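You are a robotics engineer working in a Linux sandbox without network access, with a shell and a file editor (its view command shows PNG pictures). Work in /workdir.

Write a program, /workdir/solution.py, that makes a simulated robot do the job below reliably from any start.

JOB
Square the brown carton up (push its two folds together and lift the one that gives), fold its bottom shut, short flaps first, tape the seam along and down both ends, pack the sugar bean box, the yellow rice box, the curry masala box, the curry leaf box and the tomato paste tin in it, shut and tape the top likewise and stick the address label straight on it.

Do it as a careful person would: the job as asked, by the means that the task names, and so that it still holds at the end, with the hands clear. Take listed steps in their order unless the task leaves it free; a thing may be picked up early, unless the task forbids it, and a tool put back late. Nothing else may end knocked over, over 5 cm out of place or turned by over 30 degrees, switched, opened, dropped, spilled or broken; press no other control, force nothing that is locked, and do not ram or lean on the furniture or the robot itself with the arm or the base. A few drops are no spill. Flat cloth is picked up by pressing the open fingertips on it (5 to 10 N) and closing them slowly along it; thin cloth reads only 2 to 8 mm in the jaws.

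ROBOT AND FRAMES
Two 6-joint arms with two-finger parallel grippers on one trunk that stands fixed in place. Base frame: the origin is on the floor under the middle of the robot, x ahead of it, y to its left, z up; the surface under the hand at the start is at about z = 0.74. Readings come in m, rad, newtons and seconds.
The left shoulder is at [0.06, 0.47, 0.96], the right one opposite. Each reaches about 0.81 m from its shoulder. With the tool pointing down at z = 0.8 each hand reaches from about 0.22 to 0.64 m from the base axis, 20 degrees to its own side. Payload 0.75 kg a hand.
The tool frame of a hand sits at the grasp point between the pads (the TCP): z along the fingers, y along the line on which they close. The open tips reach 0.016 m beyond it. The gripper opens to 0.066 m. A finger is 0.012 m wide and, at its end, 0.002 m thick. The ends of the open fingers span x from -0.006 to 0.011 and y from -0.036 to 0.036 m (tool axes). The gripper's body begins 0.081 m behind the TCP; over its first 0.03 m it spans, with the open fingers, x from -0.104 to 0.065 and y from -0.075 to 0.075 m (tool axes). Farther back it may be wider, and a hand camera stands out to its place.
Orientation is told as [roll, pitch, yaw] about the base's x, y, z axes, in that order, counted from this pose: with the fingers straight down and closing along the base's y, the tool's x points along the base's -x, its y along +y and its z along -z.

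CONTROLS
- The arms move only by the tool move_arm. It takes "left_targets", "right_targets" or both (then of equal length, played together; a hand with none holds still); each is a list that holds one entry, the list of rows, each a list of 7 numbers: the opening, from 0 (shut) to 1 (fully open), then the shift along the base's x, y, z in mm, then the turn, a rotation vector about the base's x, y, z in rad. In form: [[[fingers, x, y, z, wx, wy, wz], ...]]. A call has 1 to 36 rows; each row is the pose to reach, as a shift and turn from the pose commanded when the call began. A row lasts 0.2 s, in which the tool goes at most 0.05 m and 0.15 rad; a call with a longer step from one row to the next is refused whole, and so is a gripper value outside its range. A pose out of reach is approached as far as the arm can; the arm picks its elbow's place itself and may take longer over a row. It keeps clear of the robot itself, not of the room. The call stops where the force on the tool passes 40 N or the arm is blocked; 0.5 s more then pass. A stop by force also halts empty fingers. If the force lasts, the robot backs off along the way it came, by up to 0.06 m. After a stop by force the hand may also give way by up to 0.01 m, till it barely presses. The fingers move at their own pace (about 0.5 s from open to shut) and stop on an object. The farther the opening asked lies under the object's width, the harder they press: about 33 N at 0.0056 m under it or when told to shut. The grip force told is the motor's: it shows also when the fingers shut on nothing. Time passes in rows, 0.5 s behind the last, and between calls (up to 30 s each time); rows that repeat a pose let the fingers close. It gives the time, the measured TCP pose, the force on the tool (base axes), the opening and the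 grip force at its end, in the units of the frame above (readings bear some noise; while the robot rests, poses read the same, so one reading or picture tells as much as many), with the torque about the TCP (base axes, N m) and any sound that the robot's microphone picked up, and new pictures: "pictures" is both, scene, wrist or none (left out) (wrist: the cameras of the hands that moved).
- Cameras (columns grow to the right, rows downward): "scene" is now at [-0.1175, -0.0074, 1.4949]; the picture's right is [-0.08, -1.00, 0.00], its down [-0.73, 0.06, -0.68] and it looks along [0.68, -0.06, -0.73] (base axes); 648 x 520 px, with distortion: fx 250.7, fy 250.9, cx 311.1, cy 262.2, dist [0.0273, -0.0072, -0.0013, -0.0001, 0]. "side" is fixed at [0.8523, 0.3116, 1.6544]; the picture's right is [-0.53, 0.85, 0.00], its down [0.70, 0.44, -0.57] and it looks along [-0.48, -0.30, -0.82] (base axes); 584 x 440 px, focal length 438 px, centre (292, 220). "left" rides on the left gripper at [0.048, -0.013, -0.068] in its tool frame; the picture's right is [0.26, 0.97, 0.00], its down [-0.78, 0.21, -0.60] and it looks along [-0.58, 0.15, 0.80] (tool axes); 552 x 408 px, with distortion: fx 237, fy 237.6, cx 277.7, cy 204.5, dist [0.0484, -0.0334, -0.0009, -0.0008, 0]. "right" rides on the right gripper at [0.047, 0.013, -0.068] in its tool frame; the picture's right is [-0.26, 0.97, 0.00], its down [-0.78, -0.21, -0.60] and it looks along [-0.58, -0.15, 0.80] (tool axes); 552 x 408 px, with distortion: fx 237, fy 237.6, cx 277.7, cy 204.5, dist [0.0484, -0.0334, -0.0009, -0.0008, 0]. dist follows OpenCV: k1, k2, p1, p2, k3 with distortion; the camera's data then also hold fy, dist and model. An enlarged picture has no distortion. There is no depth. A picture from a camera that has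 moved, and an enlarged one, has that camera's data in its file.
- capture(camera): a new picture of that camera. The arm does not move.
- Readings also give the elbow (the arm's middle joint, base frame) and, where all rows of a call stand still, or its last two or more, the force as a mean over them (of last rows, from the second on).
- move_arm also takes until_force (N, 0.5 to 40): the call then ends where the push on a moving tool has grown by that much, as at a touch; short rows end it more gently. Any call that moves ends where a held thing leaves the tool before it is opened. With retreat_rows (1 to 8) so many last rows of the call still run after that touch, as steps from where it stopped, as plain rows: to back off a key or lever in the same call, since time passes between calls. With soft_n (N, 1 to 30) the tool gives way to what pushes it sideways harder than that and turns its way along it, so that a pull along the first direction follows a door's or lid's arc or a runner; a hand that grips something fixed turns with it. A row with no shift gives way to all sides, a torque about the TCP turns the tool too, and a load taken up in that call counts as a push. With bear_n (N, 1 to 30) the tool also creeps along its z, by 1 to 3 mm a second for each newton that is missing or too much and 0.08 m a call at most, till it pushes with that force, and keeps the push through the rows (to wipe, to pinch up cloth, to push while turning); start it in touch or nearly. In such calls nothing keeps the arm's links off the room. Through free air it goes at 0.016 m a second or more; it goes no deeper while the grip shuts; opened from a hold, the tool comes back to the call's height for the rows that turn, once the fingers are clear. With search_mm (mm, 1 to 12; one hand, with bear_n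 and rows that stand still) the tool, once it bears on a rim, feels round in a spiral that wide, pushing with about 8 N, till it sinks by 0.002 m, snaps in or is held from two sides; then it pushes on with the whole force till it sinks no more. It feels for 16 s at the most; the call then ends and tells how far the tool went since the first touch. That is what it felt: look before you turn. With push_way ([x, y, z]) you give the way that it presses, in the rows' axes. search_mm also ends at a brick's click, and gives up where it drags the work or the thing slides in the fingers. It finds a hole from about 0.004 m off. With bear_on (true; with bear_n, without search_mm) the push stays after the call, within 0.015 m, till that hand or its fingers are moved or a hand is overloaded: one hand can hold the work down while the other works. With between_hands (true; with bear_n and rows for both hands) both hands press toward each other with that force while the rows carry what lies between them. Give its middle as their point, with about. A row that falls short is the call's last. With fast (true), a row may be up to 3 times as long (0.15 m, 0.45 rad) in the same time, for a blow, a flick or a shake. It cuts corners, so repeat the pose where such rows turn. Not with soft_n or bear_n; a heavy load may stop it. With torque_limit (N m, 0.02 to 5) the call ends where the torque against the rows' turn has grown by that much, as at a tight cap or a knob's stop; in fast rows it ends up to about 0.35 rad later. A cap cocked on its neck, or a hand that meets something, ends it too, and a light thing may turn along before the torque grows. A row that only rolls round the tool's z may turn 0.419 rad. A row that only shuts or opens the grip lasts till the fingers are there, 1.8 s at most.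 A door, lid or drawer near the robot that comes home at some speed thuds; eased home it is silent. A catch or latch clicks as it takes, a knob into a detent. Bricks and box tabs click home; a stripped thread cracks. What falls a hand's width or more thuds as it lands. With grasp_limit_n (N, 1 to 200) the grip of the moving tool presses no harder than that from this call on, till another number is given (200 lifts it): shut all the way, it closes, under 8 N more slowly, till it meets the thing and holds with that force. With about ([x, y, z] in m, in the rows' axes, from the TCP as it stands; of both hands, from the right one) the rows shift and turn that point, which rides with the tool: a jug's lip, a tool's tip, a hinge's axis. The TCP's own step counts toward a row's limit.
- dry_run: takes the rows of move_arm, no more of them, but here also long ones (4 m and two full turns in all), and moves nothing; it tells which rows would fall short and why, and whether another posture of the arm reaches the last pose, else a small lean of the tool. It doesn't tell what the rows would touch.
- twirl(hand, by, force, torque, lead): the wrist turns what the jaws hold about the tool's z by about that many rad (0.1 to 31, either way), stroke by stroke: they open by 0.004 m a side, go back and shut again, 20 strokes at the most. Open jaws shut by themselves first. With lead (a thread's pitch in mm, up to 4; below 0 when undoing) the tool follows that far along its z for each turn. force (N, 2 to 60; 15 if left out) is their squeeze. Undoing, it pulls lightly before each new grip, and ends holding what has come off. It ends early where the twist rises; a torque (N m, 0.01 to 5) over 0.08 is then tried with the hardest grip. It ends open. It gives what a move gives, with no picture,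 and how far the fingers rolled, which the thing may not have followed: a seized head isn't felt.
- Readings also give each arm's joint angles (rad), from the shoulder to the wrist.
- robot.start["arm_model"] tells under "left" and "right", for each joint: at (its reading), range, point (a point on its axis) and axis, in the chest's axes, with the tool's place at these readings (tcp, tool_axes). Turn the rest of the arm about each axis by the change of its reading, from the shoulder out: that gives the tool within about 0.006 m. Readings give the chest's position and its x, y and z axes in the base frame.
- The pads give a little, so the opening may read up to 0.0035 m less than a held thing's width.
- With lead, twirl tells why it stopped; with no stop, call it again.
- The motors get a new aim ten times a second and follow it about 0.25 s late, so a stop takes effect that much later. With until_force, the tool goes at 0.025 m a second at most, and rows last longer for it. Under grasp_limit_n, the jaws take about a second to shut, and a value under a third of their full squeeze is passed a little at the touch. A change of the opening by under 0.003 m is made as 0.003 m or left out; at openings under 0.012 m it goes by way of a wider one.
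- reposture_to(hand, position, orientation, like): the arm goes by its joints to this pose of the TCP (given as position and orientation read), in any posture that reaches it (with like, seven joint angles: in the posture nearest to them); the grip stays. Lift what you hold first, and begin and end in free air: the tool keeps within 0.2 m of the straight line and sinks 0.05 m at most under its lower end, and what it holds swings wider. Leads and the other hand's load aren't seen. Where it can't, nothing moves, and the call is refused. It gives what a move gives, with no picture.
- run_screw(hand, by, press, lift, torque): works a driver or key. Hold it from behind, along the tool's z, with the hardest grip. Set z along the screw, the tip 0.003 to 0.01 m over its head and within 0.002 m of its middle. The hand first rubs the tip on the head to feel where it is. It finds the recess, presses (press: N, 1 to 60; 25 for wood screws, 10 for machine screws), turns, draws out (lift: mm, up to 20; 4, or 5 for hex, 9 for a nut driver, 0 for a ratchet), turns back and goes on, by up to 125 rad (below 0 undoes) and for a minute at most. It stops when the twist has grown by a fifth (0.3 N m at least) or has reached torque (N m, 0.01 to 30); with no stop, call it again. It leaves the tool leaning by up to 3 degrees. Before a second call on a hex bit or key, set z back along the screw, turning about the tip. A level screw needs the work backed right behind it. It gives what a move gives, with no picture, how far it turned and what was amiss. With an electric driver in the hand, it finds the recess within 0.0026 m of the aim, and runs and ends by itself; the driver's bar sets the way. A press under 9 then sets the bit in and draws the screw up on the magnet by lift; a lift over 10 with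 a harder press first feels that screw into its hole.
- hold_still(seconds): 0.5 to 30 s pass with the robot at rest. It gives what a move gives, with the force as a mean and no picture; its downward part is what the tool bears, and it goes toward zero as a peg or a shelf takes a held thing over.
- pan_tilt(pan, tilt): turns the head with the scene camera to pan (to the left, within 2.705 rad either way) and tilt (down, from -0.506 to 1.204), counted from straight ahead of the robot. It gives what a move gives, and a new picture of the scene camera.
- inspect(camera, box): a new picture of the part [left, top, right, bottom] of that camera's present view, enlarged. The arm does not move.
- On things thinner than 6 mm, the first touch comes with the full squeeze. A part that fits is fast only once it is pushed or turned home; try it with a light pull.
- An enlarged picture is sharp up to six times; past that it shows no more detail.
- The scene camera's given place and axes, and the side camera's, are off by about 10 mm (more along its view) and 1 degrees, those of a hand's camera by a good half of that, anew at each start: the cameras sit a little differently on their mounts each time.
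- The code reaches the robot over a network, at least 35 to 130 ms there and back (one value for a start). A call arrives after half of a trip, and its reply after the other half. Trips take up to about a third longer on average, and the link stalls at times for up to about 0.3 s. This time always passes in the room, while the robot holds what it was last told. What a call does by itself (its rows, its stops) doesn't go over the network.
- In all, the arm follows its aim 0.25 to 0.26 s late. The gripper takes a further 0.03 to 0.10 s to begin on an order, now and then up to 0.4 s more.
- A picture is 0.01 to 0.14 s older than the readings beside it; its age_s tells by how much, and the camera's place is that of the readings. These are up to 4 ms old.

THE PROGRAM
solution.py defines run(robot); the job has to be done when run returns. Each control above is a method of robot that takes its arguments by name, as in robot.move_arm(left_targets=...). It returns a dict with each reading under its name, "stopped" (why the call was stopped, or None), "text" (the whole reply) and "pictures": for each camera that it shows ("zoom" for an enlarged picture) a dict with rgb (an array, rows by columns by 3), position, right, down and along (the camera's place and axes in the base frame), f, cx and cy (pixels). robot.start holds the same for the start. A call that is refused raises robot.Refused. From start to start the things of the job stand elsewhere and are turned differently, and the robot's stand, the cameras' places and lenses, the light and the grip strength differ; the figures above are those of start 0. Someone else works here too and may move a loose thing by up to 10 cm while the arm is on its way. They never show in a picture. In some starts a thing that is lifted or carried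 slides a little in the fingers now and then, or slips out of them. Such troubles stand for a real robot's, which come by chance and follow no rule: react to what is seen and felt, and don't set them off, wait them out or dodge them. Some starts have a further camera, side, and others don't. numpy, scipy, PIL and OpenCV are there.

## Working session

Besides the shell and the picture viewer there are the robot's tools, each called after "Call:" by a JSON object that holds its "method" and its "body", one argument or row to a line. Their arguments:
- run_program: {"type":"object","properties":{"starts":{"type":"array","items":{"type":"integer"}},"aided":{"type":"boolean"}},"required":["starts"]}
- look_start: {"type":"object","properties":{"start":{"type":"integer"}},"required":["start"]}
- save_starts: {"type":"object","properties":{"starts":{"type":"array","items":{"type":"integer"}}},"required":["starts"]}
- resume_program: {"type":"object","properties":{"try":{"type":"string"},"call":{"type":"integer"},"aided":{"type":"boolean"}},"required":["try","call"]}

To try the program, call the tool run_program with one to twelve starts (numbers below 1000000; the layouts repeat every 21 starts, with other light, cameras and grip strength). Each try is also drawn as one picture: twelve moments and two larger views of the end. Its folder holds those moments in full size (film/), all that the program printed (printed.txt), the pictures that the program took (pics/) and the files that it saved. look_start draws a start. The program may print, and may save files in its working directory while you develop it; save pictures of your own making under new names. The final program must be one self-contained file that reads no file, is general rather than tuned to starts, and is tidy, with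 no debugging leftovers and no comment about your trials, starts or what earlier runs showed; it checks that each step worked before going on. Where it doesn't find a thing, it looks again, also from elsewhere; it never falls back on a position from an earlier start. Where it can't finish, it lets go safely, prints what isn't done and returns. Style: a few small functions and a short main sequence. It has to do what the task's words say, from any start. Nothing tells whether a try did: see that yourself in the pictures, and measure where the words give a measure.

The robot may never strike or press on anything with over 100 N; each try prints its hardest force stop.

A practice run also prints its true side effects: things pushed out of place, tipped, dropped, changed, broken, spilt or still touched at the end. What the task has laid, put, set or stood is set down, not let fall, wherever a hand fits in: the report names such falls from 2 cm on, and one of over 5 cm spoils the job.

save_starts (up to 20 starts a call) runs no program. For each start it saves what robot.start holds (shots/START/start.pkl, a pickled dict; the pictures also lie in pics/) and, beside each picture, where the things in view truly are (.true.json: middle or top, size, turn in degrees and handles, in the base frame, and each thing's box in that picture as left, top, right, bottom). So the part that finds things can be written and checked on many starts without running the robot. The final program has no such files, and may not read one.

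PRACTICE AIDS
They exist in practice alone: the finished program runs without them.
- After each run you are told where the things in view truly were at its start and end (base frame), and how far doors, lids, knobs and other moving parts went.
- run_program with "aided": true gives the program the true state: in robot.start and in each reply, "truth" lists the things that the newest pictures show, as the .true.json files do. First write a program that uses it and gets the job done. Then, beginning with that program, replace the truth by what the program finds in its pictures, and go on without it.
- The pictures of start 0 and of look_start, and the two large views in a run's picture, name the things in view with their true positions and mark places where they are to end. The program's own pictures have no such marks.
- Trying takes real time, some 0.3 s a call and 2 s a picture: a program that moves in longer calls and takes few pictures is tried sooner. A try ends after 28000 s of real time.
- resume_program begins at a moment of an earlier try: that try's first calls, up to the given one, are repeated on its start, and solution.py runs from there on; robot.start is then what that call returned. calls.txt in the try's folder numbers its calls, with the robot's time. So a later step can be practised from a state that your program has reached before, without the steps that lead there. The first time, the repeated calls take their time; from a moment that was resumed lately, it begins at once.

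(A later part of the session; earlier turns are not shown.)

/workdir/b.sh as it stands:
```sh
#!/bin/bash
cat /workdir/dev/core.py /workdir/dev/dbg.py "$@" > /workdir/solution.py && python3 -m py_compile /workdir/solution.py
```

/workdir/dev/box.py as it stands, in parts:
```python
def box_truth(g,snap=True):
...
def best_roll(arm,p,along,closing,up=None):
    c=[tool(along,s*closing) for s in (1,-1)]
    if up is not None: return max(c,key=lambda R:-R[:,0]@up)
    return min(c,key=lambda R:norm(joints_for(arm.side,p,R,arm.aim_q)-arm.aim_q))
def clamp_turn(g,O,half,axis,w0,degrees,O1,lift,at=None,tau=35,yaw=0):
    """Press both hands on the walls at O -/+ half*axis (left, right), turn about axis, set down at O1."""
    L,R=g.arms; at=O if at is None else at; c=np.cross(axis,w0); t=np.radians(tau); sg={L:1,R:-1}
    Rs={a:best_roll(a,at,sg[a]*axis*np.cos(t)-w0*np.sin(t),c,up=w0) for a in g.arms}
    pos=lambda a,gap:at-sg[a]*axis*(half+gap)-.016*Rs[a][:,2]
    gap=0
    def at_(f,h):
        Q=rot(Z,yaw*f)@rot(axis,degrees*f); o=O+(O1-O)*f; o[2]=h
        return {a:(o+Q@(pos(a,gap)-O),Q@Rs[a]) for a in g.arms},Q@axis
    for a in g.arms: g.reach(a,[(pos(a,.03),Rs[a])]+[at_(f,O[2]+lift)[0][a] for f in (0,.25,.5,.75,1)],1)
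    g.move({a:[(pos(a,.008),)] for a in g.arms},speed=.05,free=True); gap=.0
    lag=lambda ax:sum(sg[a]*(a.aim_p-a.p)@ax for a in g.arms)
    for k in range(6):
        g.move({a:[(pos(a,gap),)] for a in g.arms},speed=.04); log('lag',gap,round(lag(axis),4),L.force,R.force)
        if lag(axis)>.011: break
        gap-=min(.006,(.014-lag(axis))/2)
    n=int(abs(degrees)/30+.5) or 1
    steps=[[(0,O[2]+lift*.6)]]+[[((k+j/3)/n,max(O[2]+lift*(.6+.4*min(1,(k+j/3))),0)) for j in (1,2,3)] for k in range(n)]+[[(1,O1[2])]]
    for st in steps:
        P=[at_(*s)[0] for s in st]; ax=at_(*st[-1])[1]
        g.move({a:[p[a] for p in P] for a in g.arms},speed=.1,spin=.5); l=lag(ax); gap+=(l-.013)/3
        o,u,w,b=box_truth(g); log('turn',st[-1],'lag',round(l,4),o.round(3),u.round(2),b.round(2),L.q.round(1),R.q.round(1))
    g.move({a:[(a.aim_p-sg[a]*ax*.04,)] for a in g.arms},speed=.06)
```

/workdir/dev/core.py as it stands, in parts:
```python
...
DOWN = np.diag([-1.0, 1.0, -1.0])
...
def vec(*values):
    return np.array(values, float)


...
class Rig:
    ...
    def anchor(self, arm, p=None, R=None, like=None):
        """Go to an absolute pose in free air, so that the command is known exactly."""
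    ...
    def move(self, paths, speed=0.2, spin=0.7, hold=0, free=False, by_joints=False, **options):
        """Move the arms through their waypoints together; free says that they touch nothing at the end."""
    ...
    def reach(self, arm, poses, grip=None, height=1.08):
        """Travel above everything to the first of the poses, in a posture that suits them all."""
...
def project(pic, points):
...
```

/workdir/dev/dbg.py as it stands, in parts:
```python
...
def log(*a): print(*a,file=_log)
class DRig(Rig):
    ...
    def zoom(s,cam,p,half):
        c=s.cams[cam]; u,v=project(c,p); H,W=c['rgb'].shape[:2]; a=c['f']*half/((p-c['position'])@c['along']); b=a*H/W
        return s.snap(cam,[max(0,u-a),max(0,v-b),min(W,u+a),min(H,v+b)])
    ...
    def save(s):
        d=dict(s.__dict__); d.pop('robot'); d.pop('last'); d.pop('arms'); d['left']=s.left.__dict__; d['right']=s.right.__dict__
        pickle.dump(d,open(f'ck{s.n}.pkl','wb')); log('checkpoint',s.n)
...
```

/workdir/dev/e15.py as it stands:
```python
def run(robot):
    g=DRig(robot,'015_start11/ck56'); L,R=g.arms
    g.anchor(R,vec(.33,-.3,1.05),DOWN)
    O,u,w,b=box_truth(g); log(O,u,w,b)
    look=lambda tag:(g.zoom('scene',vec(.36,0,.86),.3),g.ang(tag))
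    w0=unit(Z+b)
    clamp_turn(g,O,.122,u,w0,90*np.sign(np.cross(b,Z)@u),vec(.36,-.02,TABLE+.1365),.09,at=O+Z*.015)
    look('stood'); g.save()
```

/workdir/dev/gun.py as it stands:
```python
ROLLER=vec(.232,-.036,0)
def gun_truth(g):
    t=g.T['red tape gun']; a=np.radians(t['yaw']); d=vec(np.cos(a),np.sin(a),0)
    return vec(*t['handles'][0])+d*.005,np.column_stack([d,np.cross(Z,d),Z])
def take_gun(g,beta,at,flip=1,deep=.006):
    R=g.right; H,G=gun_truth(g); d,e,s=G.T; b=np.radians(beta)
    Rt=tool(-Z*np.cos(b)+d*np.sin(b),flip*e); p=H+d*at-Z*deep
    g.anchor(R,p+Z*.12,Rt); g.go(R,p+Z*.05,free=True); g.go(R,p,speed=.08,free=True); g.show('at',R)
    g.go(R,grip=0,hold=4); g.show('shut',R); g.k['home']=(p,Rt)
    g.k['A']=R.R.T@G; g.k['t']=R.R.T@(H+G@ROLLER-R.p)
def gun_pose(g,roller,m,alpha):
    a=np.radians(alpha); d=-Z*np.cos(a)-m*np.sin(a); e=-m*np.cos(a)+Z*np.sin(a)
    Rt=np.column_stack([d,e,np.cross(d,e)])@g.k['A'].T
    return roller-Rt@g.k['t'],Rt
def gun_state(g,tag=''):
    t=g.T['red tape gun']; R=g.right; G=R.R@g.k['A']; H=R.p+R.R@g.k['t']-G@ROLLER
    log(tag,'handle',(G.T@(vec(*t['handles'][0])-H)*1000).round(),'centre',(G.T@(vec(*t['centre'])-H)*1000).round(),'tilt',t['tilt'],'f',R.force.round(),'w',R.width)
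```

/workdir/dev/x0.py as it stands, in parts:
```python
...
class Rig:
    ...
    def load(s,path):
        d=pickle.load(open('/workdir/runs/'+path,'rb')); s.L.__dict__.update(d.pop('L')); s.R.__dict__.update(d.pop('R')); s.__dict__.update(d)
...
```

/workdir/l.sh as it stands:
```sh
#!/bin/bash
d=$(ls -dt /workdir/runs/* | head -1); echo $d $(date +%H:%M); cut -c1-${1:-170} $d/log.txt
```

```bash
cd /workdir && ./l.sh 200; python3 mont.py last '0[7-9]*scene,1*scene,*zoom' 4 420
```

```text
/workdir/runs/023_start11 23:47
[0.386  0.0205 0.8285] [ 0.0499 -0.9986 -0.0166] [ 0.0008 -0.0166  0.9999] [-0.9988 -0.0499  0.    ]
lag 0.0 0.0003 [-2.9  3.9  1.7] [-3.1 -3.3  2.3]
lag -0.006 0.0107 [-3.3  9.5  2.9] [-2.3 -9.5  2.8]
lag -0.0076738523820771 0.0141 [-3.2 11.2  2.4] [ -2.6 -11.1   3.1]
turn (0, np.float64(0.8825000000000001)) lag 0.0042 [0.393 0.026 0.854] [-0.02 -0.97 -0.24] [-1.    0.02  0.  ] [ 0.6  0.2  2.4 -0.7 -0.6 -0.5] [ 0.6  0.3  2.2 -0.8 -0.7 -0.4]
turn (0.3333333333333333, np.float64(0.9185)) lag 0.0008 [0.391 0.008 0.877] [ 0.   -0.91 -0.42] [-1.  0.  0.] [ 0.6  0.1  2.1 -1.7 -0.6  0.9] [ 0.5  0.2  2.  -1.7 -0.7  0.8]
turn (0.6666666666666666, np.float64(0.9185)) lag -0.0014 [ 0.382 -0.006  0.884] [ 0.06 -0.87 -0.48] [-1.   -0.07  0.  ] [ 0.5  0.3  1.9 -1.9 -0.9  1.5] [ 0.5  0.4  1.8 -1.9 -1.1  1.4]
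turn (1.0, np.float64(0.9185)) lag 0.0021 [ 0.376 -0.016  0.895] [ 0.1  -0.82 -0.57] [-0.99 -0.12  0.  ] [ 0.5  0.5  1.7 -1.9 -1.3  1.9] [ 0.4  0.6  1.6 -2.  -1.4  1.8]
turn (1, np.float64(0.8765000000000001)) lag 0.0035 [ 0.378 -0.016  0.898] [ 0.08 -0.8  -0.59] [-0.99 -0.1   0.  ] [ 0.5  0.6  1.7 -1.8 -1.2  1.8] [ 0.4  0.7  1.6 -1.9 -1.4  1.7]
[82] stood ktf=0.2 kw=88.5 lbf=0.0 ltf=0.0 lw=91.5 rbf=-0.0 rtf=-0.0 rw=91.5 ([0.381, -0.02, 0.742], -86.0, 0)
checkpoint 82
/workdir/runs/023_start11 8
```

View /workdir/tmp/m.png

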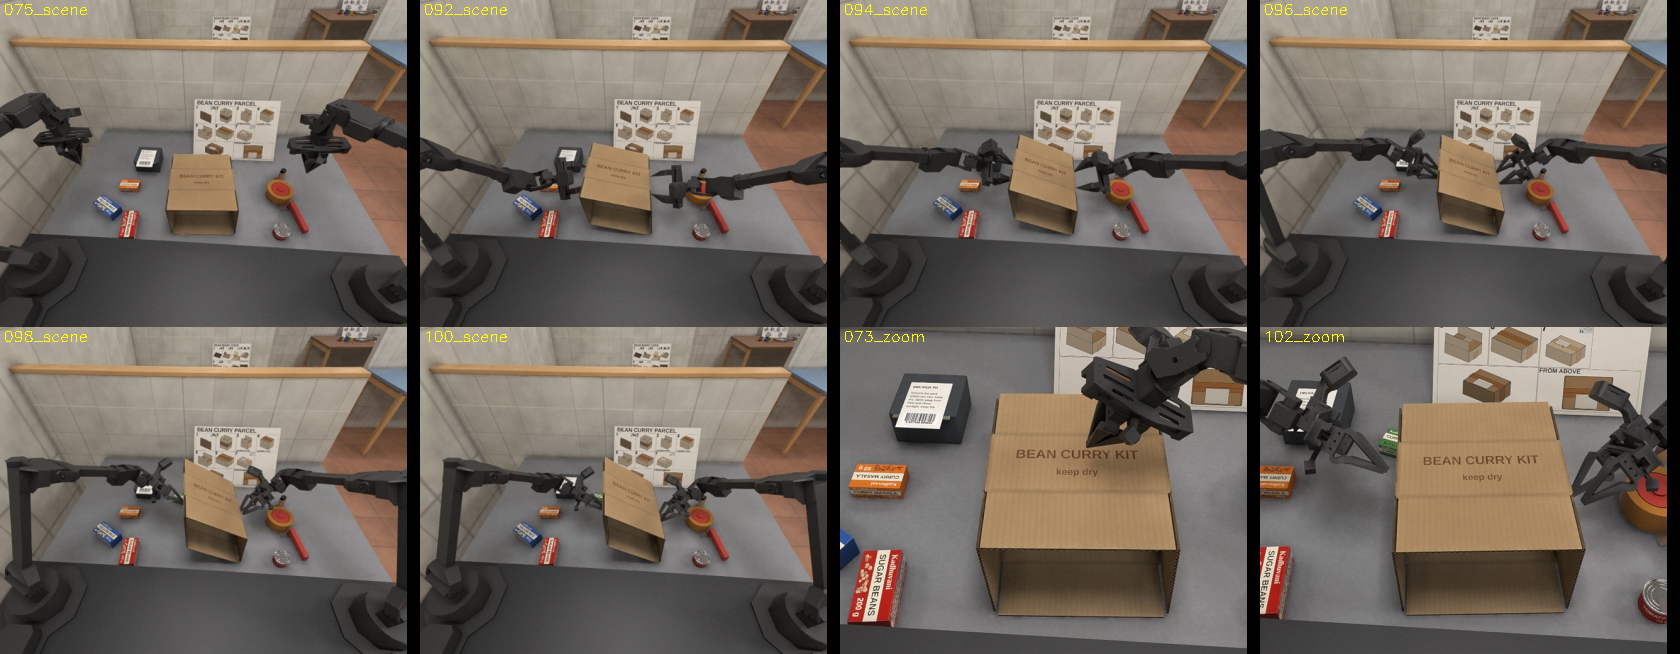

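```bash
cd /workdir && sed -i 's/tau=35,yaw=0)/tau=35,yaw=0,grip=0,sq=.02)/; s/for f in (0,.25,.5,.75,1)\],1)/for f in (0,.25,.5,.75,1)],grip)/; s/if lag(axis)>.011: break/if lag(axis)>sq-.003: break/; s/(.014-lag(axis))/(sq-lag(axis))/; s/gap+=(l-.013)\/3/gap+=max(-.004,(l-sq)\/3)/' dev/box.py && sed -i 's/at=O+Z\*.015/at=O+Z*.005+b*.025/' dev/e15.py && ./b.sh dev/gun.py dev/box.py dev/e15.py
```

```text
(no output)
```

Call:
{"method": "resume_program", "body": {
  "try": "015_start11",
  "call": 56,
  "aided": true
}}

```text
start 11: the program ran to its end; ended at 127 s after 27 calls; force stops 0; side effects: none; picture: runs/024_start11/film.png
truly, at the start (base frame, m): brown carton middle [0.376, 0.075, 0.742], turned -90.0 degrees; sugar bean box middle [0.261, 0.299, 0.761], turned -174.0 degrees; brown carton inside top [0.331, 0.075, 0.828], turned -90.0 degrees; yellow rice box middle [0.339, 0.416, 0.761], turned -121.0 degrees; curry masala box middle [0.463, 0.358, 0.755], turned 91.0 degrees; curry leaf box middle [0.564, 0.127, 0.754], turned -107.0 degrees; tomato paste tin middle [0.271, -0.285, 0.759], turned -90.0 degrees; address label middle [0.591, 0.3, 0.815], turned -90.0 degrees; brown carton back wall middle [0.376, -0.095, 0.752], turned to 178.0 degrees (shut 90.0, open 0.0); brown carton back bottom flap middle [0.282, -0.095, 0.752], turned to 0.0 degrees (shut 90.0, open 0.0); brown carton right bottom flap middle [0.286, -0.13, 0.745], turned to -0.0 degrees (shut 90.0, open 0.0); brown carton back top flap middle [0.47, -0.095, 0.752], turned to 0.0 degrees (shut 90.0, open 0.0); brown carton right top flap middle [0.466, -0.13, 0.745], turned to -0.0 degrees (shut 90.0, open 0.0); brown carton front bottom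 flap middle [0.282, 0.075, 0.742], turned to 0.0 degrees (shut 90.0, open 0.0); brown carton left wall middle [0.376, 0.11, 0.749], turned to 2.0 degrees (shut 90.0, open 0.0); brown carton left bottom flap middle [0.286, 0.11, 0.749], turned to 0.0 degrees (shut 90.0, open 0.0)
truly, at the end (base frame, m): brown carton middle [0.397, 0.148, 0.742], turned -94.0 degrees; sugar bean box middle [0.26, 0.302, 0.761], turned -173.0 degrees; brown carton inside top [0.353, 0.151, 0.828], turned -94.0 degrees; yellow rice box middle [0.339, 0.416, 0.761], turned -121.0 degrees; curry masala box middle [0.463, 0.358, 0.755], turned 91.0 degrees; curry leaf box middle [0.567, 0.126, 0.754], turned -103.0 degrees; tomato paste tin middle [0.271, -0.285, 0.759], turned -90.0 degrees; address label middle [0.591, 0.3, 0.815], turned -90.0 degrees; brown carton back wall middle [0.391, 0.047, 0.882], turned to 126.8 degrees (shut 90.0, open 0.0); brown carton back bottom flap middle [0.297, 0.053, 0.882], turned to -0.7 degrees (shut 90.0, open 0.0); brown carton back top flap middle [0.484, 0.04, 0.882], turned to 0.2 degrees (shut 90.0, open 0.0); brown carton right wall middle [0.386, -0.024, 0.811], turned to 53.2 degrees (shut 90.0, open 0.0); brown carton left wall middle [0.402, 0.218, 0.813], turned to 53.2 degrees (shut 90.0, open 0.0); brown carton right bottom flap middle [0.297, -0.017, 0.811], turned to 1.2 degrees (shut 90.0, open 0.0); brown carton left bottom flap middle [0.312, 0.223, 0.812], turned to 2.0 degrees (shut 90.0, open 0.0); brown carton right top flap middle [0.476, -0.03, 0.811], turned to -0.0 degrees (shut 90.0, open 0.0)
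truly, parts that move: brown carton back wall turns from 90 (shut) to 0 (open) degrees: 178 at the start, 86.7 to 178 on the way, 126.8 at the end; brown carton back bottom flap turns from 90 (shut) to 0 (open) degrees: 0 at the start, -1.2 to 0 on the way, -0.7 at the end; brown carton right bottom flap turns from 90 (shut) to 0 (open) degrees: -0 at the start, -0 to 5.8 on the way, 1.2 at the end; brown carton back top flap turns from 90 (shut) to 0 (open) degrees: 0 at the start, 0 to 0.2 on the way, 0.2 at the end; brown carton right top flap turns from 90 (shut) to 0 (open) degrees: -0 at the start, -0 to -0 on the way, -0 at the end; brown carton front bottom flap turns from 90 (shut) to 0 (open) degrees: 0 at the start, 0 to 0.3 on the way, 0.3 at the end; brown carton left wall turns from 90 (shut) to 0 (open) degrees: 2 at the start, 2 to 93.3 on the way, 53.2 at the end; brown carton left bottom flap turns from 90 (shut) to 0 (open) degrees: 0 at the start, 0 to 2.2 on the way, 2 at the end
```

```bash
cd /workdir && ./l.sh 200; python3 mont.py last '0[89]*scene,1*scene,1*zoom' 6 320
```

```text
/workdir/runs/024_start11 23:49
[0.386  0.0205 0.8285] [ 0.0499 -0.9986 -0.0166] [ 0.0008 -0.0166  0.9999] [-0.9988 -0.0499  0.    ]
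lag 0.0 0.0003 [-2.5  3.4  2.3] [-2.5 -3.2  2.5]
lag -0.006 0.0059 [-2.5  5.8  2.6] [-3.  -5.5  2.5]
lag -0.012 0.0047 [-2.3  5.5  2.5] [-3.4 -5.5  2.5]
lag -0.018000000000000002 0.0032 [-2.2  4.2  3.2] [-2.5 -4.9  1.9]
lag -0.024 0.0078 [-2.   8.9  3. ] [-4.6 -9.   2.5]
lag -0.03 0.0144 [ 0.1 13.8  3.6] [ -6.  -14.7   4.2]
turn (0, np.float64(0.8825000000000001)) lag 0.0003 [0.388 0.039 0.87 ] [-0.06 -0.95  0.31] [-0.99  0.1   0.11] [ 0.8  0.2  2.4 -0.5 -0.6 -0.6] [ 0.8  0.3  2.2 -0.6 -0.7 -0.5]
turn (0.3333333333333333, np.float64(0.9185)) lag -0.0015 [0.386 0.099 0.822] [-0.16 -0.99 -0.02] [-0.99  0.16  0.  ] [ 0.7  0.1  2.1 -1.6 -0.5  0.9] [ 0.6  0.2  2.1 -1.6 -0.6  0.8]
turn (0.6666666666666666, np.float64(0.9185)) lag -0.0008 [0.386 0.099 0.822] [-0.16 -0.99 -0.02] [-0.99  0.16  0.  ] [ 0.6  0.3  1.9 -1.9 -0.9  1.6] [ 0.5  0.3  1.8 -1.9 -1.   1.5]
turn (1.0, np.float64(0.9185)) lag -0.0003 [0.386 0.099 0.822] [-0.16 -0.99 -0.02] [-0.99  0.16  0.  ] [ 0.6  0.5  1.7 -1.9 -1.2  2. ] [ 0.5  0.5  1.6 -1.9 -1.4  1.9]
turn (1, np.float64(0.8765000000000001)) lag -0.003 [0.392 0.098 0.814] [-0.09 -1.   -0.02] [-1.    0.09  0.  ] [ 0.6  0.6  1.7 -1.8 -1.2  1.9] [ 0.5  0.6  1.6 -1.9 -1.4  1.8]
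[83] stood kbf=-0.7 ktf=0.2 kw=126.8 lbf=2.0 lw=53.2 rbf=1.2 rtf=-0.0 rw=53.2 ([0.397, 0.148, 0.742], -94.0, 0)
checkpoint 83
/workdir/runs/024_start11 6
```

View /workdir/tmp/m.png

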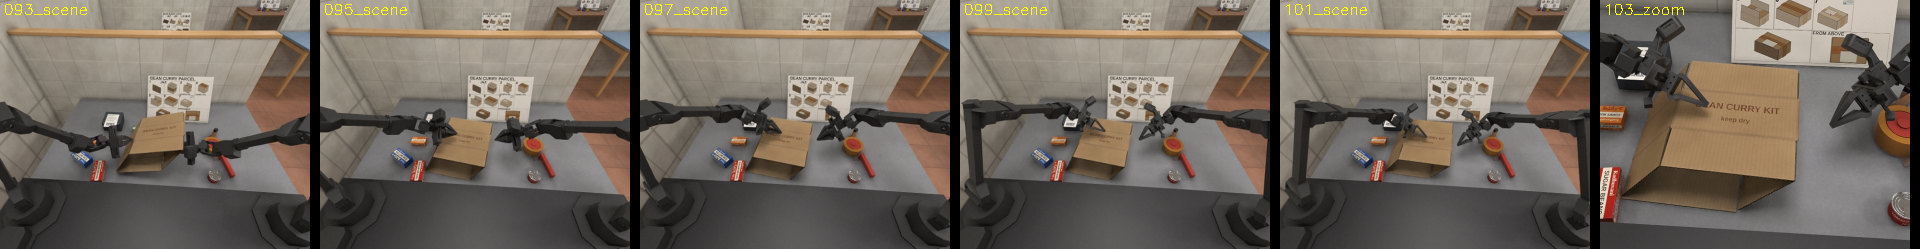

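```bash
cd /workdir && cat > dev/e16.py <<'EOF'
def run(robot):
    g=DRig(robot,'015_start11/ck56'); L,R=g.arms
    g.anchor(R,vec(.33,-.3,1.05),DOWN)
    O,u,w,b=box_truth(g); sg={L:1,R:-1}
    Rs={a:best_roll(a,O,sg[a]*u-Z*.35,b,up=Z) for a in g.arms}
    pos=lambda a,gap:O-sg[a]*u*(.122+gap)-.016*Rs[a][:,2]
    for a in g.arms: g.reach(a,[(pos(a,.03),Rs[a]),(pos(a,0),Rs[a])],0)
    g.save()
    for gap in (0,-.005,-.009,-.013,-.018,-.024):
        g.move({a:[(pos(a,gap),)] for a in g.arms},speed=.04)
        g.zoom('scene',O,.22); o,u1,w1,b1=box_truth(g,False)
        log(gap,[((a.p-a.aim_p)*1000).round() for a in g.arms],L.force,R.force,o.round(3),u1.round(2),g.T['back wall']['now'])
EOF
./b.sh dev/gun.py dev/box.py dev/e16.py
```

```text
(no output)
```

Call:
{"method": "resume_program", "body": {
  "try": "015_start11",
  "call": 56,
  "aided": true
}}

```text
start 11: the program ran to its end; ended at 119 s after 20 calls; force stops 0; side effects: pk carton right is still touched; pk carton left is still touched; picture: runs/025_start11/film.png
truly, at the start (base frame, m): brown carton middle [0.376, 0.075, 0.742], turned -90.0 degrees; sugar bean box middle [0.261, 0.299, 0.761], turned -174.0 degrees; brown carton inside top [0.331, 0.075, 0.828], turned -90.0 degrees; yellow rice box middle [0.339, 0.416, 0.761], turned -121.0 degrees; curry masala box middle [0.463, 0.358, 0.755], turned 91.0 degrees; curry leaf box middle [0.564, 0.127, 0.754], turned -107.0 degrees; tomato paste tin middle [0.271, -0.285, 0.759], turned -90.0 degrees; address label middle [0.591, 0.3, 0.815], turned -90.0 degrees; brown carton back wall middle [0.376, -0.095, 0.752], turned to 178.0 degrees (shut 90.0, open 0.0); brown carton back bottom flap middle [0.282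, -0.095, 0.752], turned to 0.0 degrees (shut 90.0, open 0.0); brown carton right bottom flap middle [0.286, -0.13, 0.745], turned to -0.0 degrees (shut 90.0, open 0.0); brown carton back top flap middle [0.47, -0.095, 0.752], turned to 0.0 degrees (shut 90.0, open 0.0); brown carton right top flap middle [0.466, -0.13, 0.745], turned to -0.0 degrees (shut 90.0, open 0.0); brown carton front bottom flap middle [0.282, 0.075, 0.742], turned to 0.0 degrees (shut 90.0, open 0.0); brown carton left wall middle [0.376, 0.11, 0.749], turned to 2.0 degrees (shut 90.0, open 0.0); brown carton left bottom flap middle [0.286, 0.11, 0.749], turned to 0.0 degrees (shut 90.0, open 0.0)
truly, at the end (base frame, m): brown carton middle [0.378, 0.062, 0.766], turned -96.0 degrees; sugar bean box middle [0.261, 0.299, 0.761], turned -174.0 degrees; brown carton inside top [0.334, 0.084, 0.851], turned -96.0 degrees; yellow rice box middle [0.339, 0.416, 0.761], turned -121.0 degrees; curry masala box middle [0.463, 0.358, 0.755], turned 91.0 degrees; curry leaf box middle [0.564, 0.127, 0.754], turned -107.0 degrees; tomato paste tin middle [0.271, -0.285, 0.759], turned -90.0 degrees; address label middle [0.591, 0.3, 0.815], turned -90.0 degrees; brown carton left wall middle [0.385, 0.141, 0.82], turned to 50.2 degrees (shut 90.0, open 0.0); brown carton right wall middle [0.361, -0.096, 0.866], turned to 50.2 degrees (shut 90.0, open 0.0); brown carton left top flap middle [0.475, 0.132, 0.821], turned to 0.0 degrees (shut 90.0, open 0.0); brown carton right top flap middle [0.45, -0.105, 0.867], turned to -0.0 degrees (shut 90.0, open 0.0); brown carton left bottom flap middle [0.296, 0.15, 0.819], turned to 0.0 degrees (shut 90.0, open 0.0); brown carton right bottom flap middle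 [0.271, -0.087, 0.865], turned to -0.0 degrees (shut 90.0, open 0.0); brown carton back wall middle [0.368, -0.017, 0.92], turned to 129.8 degrees (shut 90.0, open 0.0); brown carton front top flap middle [0.471, 0.052, 0.767], turned to 0.0 degrees (shut 90.0, open 0.0)
truly, parts that move: brown carton back wall turns from 90 (shut) to 0 (open) degrees: 178 at the start, 86.9 to 178 on the way, 129.8 at the end; brown carton back bottom flap turns from 90 (shut) to 0 (open) degrees: 0 at the start, 0 to 0 on the way, 0 at the end; brown carton right bottom flap turns from 90 (shut) to 0 (open) degrees: -0 at the start, -0 to -0 on the way, -0 at the end; brown carton back top flap turns from 90 (shut) to 0 (open) degrees: 0 at the start, 0 to 0 on the way, 0 at the end; brown carton right top flap turns from 90 (shut) to 0 (open) degrees: -0 at the start, -0 to -0 on the way, -0 at the end; brown carton front bottom flap turns from 90 (shut) to 0 (open) degrees: 0 at the start, 0 to 0.1 on the way, 0.1 at the end; brown carton left wall turns from 90 (shut) to 0 (open) degrees: 2 at the start, 2 to 93.1 on the way, 50.2 at the end; brown carton left bottom flap turns from 90 (shut) to 0 (open) degrees: 0 at the start, 0 to 0 on the way, 0 at the end
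```

```bash
cd /workdir && ./l.sh 200; python3 mont.py last '0[89]*zoom,1*zoom' 3 500
```

```text
/workdir/runs/025_start11 23:51
checkpoint 64
0 [array([ 1., -0., -1.]), array([-0., -1., -2.])] [-3.5  2.9  2.7] [-4.8 -2.   2.6] [0.386 0.028 0.828] [ 0.04 -1.   -0.02] 86.9
-0.005 [array([ 2.,  2., -1.]), array([ 1., -3., -4.])] [-2.8  5.3  4.2] [-3.3 -4.5  2.3] [0.38  0.03  0.828] [-0.02 -1.   -0.02] 95.2
-0.009 [array([ 2.,  2., -1.]), array([-0., -2., -3.])] [-4.1  4.8  3.1] [-4.1 -4.7  1.8] [0.371 0.032 0.828] [-0.1  -1.    0.01] 108.4
-0.013 [array([ 2.,  1., -1.]), array([ 1., -2., -4.])] [-2.9  4.2  2.6] [-4.4 -5.8  2.5] [0.374 0.028 0.834] [-0.08 -0.99  0.08] 117.1
-0.018 [array([ 1.,  1., -1.]), array([-0., -1., -4.])] [-3.6  4.6  2.3] [-4.3 -4.7  1.4] [0.373 0.025 0.839] [-0.09 -0.99  0.13] 123.6
-0.024 [array([ 1.,  1., -2.]), array([ 0., -1., -4.])] [-3.2  4.   2.2] [-4.3 -4.1  2. ] [0.372 0.022 0.843] [-0.1  -0.98  0.18] 129.7
/workdir/runs/025_start11 6
```

View /workdir/tmp/m.png

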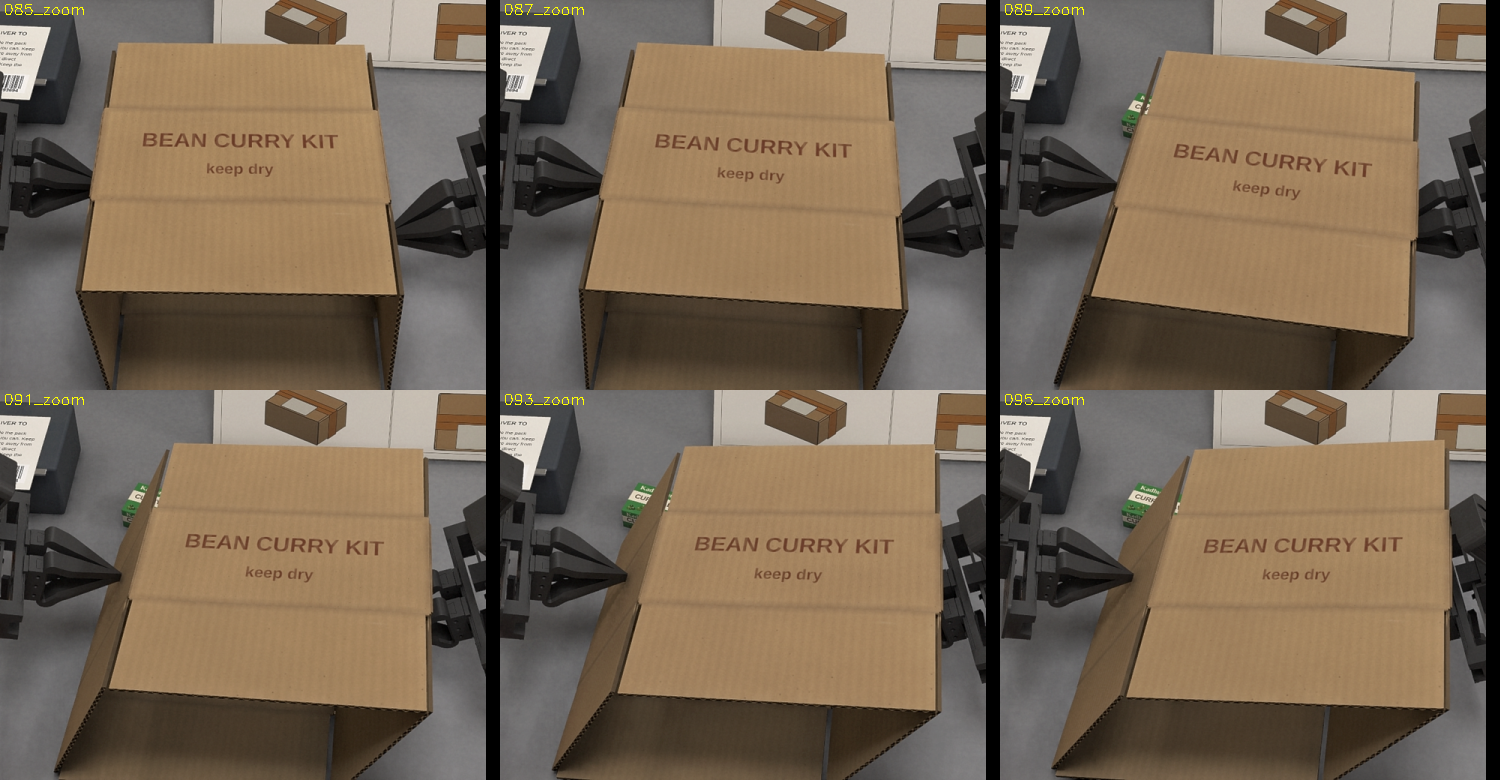

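```bash
cd /workdir && cat > tmp/t1.py <<'EOF'
import sys,pickle,json; sys.path.insert(0,'dev')
from core import *
d=pickle.load(open('runs/025_start11/ck64.pkl','rb'))
c={k:np.array(v) if isinstance(v,list) else v for k,v in json.load(open('runs/025_start11/pics/085_zoom.json')).items()}
im=cv2.imread('runs/025_start11/pics/085_zoom.png'); im=np.clip(255*(im/255.)**.6,0,255).astype(np.uint8)
u=vec(.05,-.9986,-.0166)
for n,s in (('left',1),('right',-1)):
    a=d[n]; p=a['p']+s*u*.03; R=a['R']; print(n,p,a['q'],R[:,2])
    for q in ([0,0,.016],[0,0,-.03],[0,.075,-.07],[0,-.075,-.07]):
        x=project(c,p+R@vec(*q)); cv2.circle(im,tuple(x.astype(int)),3,(0,255,0),-1)
O=vec(.386,.028,.8285); b=vec(-.9988,-.05,0)
for su in (1,-1):
  for sb in (.05,-.05,.1365,-.1365):
    cv2.circle(im,tuple(project(c,O+su*.12*u+sb*b+Z*.088).astype(int)),3,(0,0,255),-1)
cv2.imwrite('tmp/m.png',cv2.resize(im,None,fx=1.5,fy=1.5))
EOF
python3 tmp/t1.py
```

```text
left [0.3795   0.157242 0.835902] [ 0.29928687  0.56181885  2.19672099 -1.37500534 -1.12077209  0.39689709] [ 0.05019507 -0.93980973 -0.33799131]
right [ 0.3921   -0.116442  0.833598] [ 0.37329878  0.6516916   2.00610905 -1.44177763 -1.13539583  0.50597391] [-0.04908643  0.94644632 -0.31910795]
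```

View /workdir/tmp/m.png

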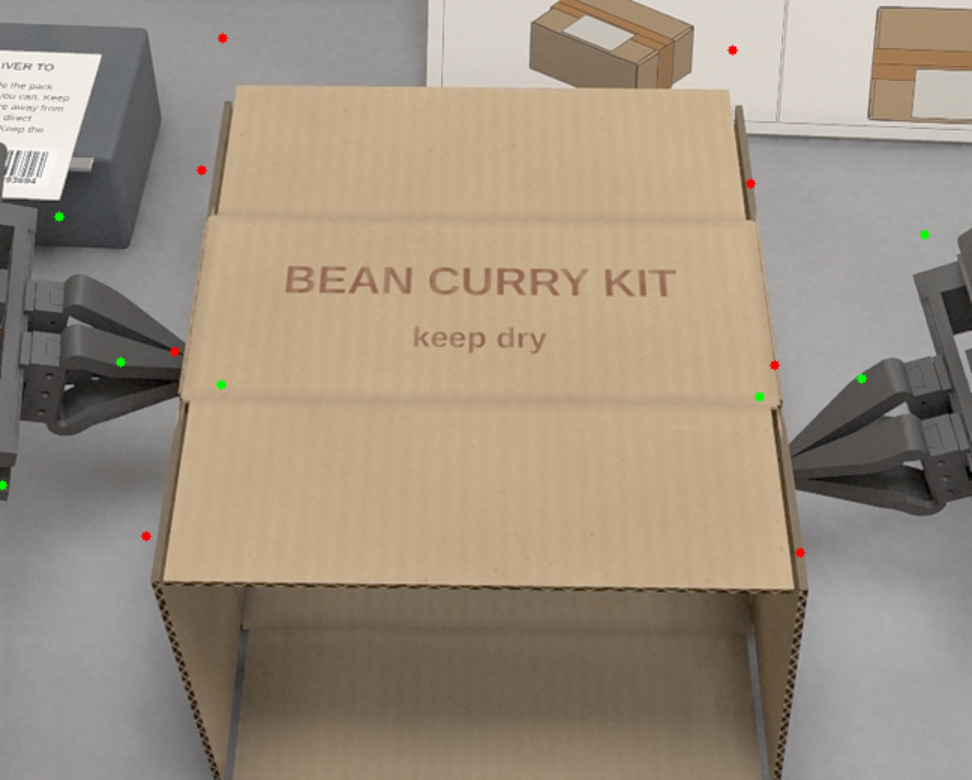

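```bash
cd /workdir
cat tmp/ana3.py; ls tmp dev; sed -n '/^def run/,$p' runs/005_start11/solution.py
```

```text
from ana1 import *
from scipy.optimize import least_squares
def brown(rgb):
    f=cv2.GaussianBlur(rgb.astype(np.float32),(0,0),.7); return (f[...,0]-f[...,2]), f.sum(2)/3
def outline(T):
    c=T['brown carton']; a=np.radians(c['yaw']); u=vec(np.cos(a),np.sin(a),0); n=np.cross(Z,u); C=vec(*c['centre']); C[2]=.74
    return C,u,n
def segs():
    S=[]
    for s in(1,-1):
        S+=[((-.115,s*.1365,.004),(.045,s*.1365,.004),(0,s,0)),((.06,s*.1365,.013),(.285,s*.1365,.013),(0,s,0))]
    S+=[((-.1215,-.045,.005),(-.1215,.045,.005),(-1,0,0)),((.2915,-.045,.012),(.2915,.045,.012),(1,0,0))]
    for s in(1,-1):
        S+=[((-.118,s*.06,.005),(-.118,s*.13,.005),(-1,0,0)),((.288,s*.06,.012),(.288,s*.13,.012),(1,0,0))]
    return S
def moved(c,x):
    R=turn(x[3:]); return dict(c,position=c['position']+x[:3],right=R@c['right'],down=R@c['down'],along=R@c['along'])
def fitcam(c,T):
    C,u,n=outline(T); B=np.array([u,n,Z]); P=[];N=[]
    for a,b,o in segs():
        a,b,o=map(np.array,(a,b,o)); k=int(np.linalg.norm(b-a)/.005)
        P+=[C+(a+(b-a)*t)@B for t in np.linspace(0,1,k)]; N+=[np.cross(Z,o)@B]*k
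    P,N=np.array(P),np.array(N); img,lum=brown(c['rgb']); x=np.zeros(6); H,W=img.shape
    for rng in (25,15,8,5,3,3):
        cc=moved(c,x); uv=project(cc,P); t=project(cc,P+N*.001)-uv; t/=np.linalg.norm(t,axis=1)[:,None]; nn=np.c_[-t[:,1],t[:,0]]
        s=np.arange(-rng-3,rng+3.1,.5); pts=uv[:,None]+nn[:,None]*s[None,:,None]
        pr=sample(img,pts); lu=sample(lum,pts)
        gr=pr[:,:-4]-pr[:,4:]; gr[(np.minimum(lu[:,:-4],lu[:,4:])<45)]=0; gr[:,:4]=0; gr[:,-4:]=0
        k=gr.argmax(1); i=np.arange(len(k)); ok=(gr[i,k]>18)&(uv>6).all(1)&(uv<[W-6,H-6]).all(1)&(lu[i,np.minimum(k+10,len(s)-1)]>50)
        tg=uv+nn*s[k+2][:,None]
        f=lambda x:np.r_[((project(moved(c,x),P[ok])-tg[ok])*nn[ok]).sum(1),x[:3]/.03,x[3:]/.1]
        r=least_squares(f,x,loss='cauchy',f_scale=max(.7,rng/5)); x=r.x
    return x,ok.sum(),np.median(np.abs(r.fun)),uv[ok]
if __name__=='__main__':
  out={}
  for run in ('005_start11','005_start5'):
    D,T=pickle.load(open(f'/workdir/runs/{run}/D.pkl','rb'))
    for k,d in enumerate(D):
        if d['pic'] is None: continue
        h='scene' if d['kind']=='scene' else min(('left','right'),key=lambda h:np.linalg.norm(d[h]['p']-d['pic']['position']))
        x,n,e,_=fitcam(d['pic'],T)
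        if h=='scene': print(run,'scene',x,n,e); continue
        H=d[h]; tcp=x[:3]+np.cross(x[3:],H['p']-d['pic']['position'])
        out.setdefault((run,h),[]).append((H,d['pic'],x,n,e))
        if run=='005_start5': print(h[0],'tcp',np.round(tcp*1000),'rot',np.round(np.degrees(x[3:]),1),'tool',np.round(np.degrees(H['R'].T@x[3:]),1),n,round(e,2),np.round(H['q'],1))
  pickle.dump(out,open('cal.pkl','wb'))
dev:
box.py
core.py
dbg.py
e1.py
e10.py
e11.py
e12.py
e13.py
e14.py
e15.py
e16.py
e2.py
e3.py
e4.py
e5.py
e6.py
e7.py
e8.py
e9.py
gun.py
kin0.py
x0.py

tmp:
ana1.py
ana2.py
ana3.py
ana4.py
ana5.py
cal.pkl
g1.py
log.txt
m.png
m1.png
side.png
t1.py
def run(robot):
    g=Rig(robot); L,R=g.L,g.R
    rng=np.random.default_rng(1); D=[]
    def rec(kind,pic=None):
        D.append(dict(kind=kind,n=g.n,pic=pic,**{h.name:dict(h.__dict__) for h in (L,R)}))
    rec('start')
    park={L:(vec(.3,.5,1.05),DOWN),R:(vec(.3,-.5,1.05),DOWN)}
    c=vec(*g.T['brown carton']['centre'])+vec(0,-.085,0)
    for h,o in ((L,R),(R,L)):
        s=SIDE[h.name]
        g.move({o:[park[o]]}); rec('park')
        k=0
        while k<14:
            p=c+vec(rng.uniform(-.12,.1),-s*rng.uniform(-.03,.22),rng.uniform(.17,.32))
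            look=unit(c+rng.normal(0,.03,3)-p)
            z=unit(look+rng.normal(0,.2,3)); Rm=tool(z,rot(Z,rng.uniform(-80,80))@Y)
            ax=Rm@vec(-.58,-s*.15,.8); Rm=turn(np.cross(ax,look)*.9)@Rm
            q=ik(h.name,p,Rm)
            if q is None or np.any(q<LIM[:,0]+.2) or np.any(q>LIM[:,1]-.2) or q[4]<.35 or q[2]<.6 or abs(q[3])>1.7 or abs(q[5])>2.4: continue
            k+=1
            g.go(h,p,Rm,hold=1); rec('move',g.snap(h.name))
            for j in range(2):
                g.go(h,h.cp+rng.normal(0,.012,3),turn(rng.normal(0,.03,3))@h.cR); rec('small')
            g.call('hold_still',seconds=1); rec('still')
        g.move({h:[park[h]]}); rec('park')
    rec('scene',g.zoom('scene',c,.26))
    pickle.dump((D,g.T),open('D.pkl','wb'))
```

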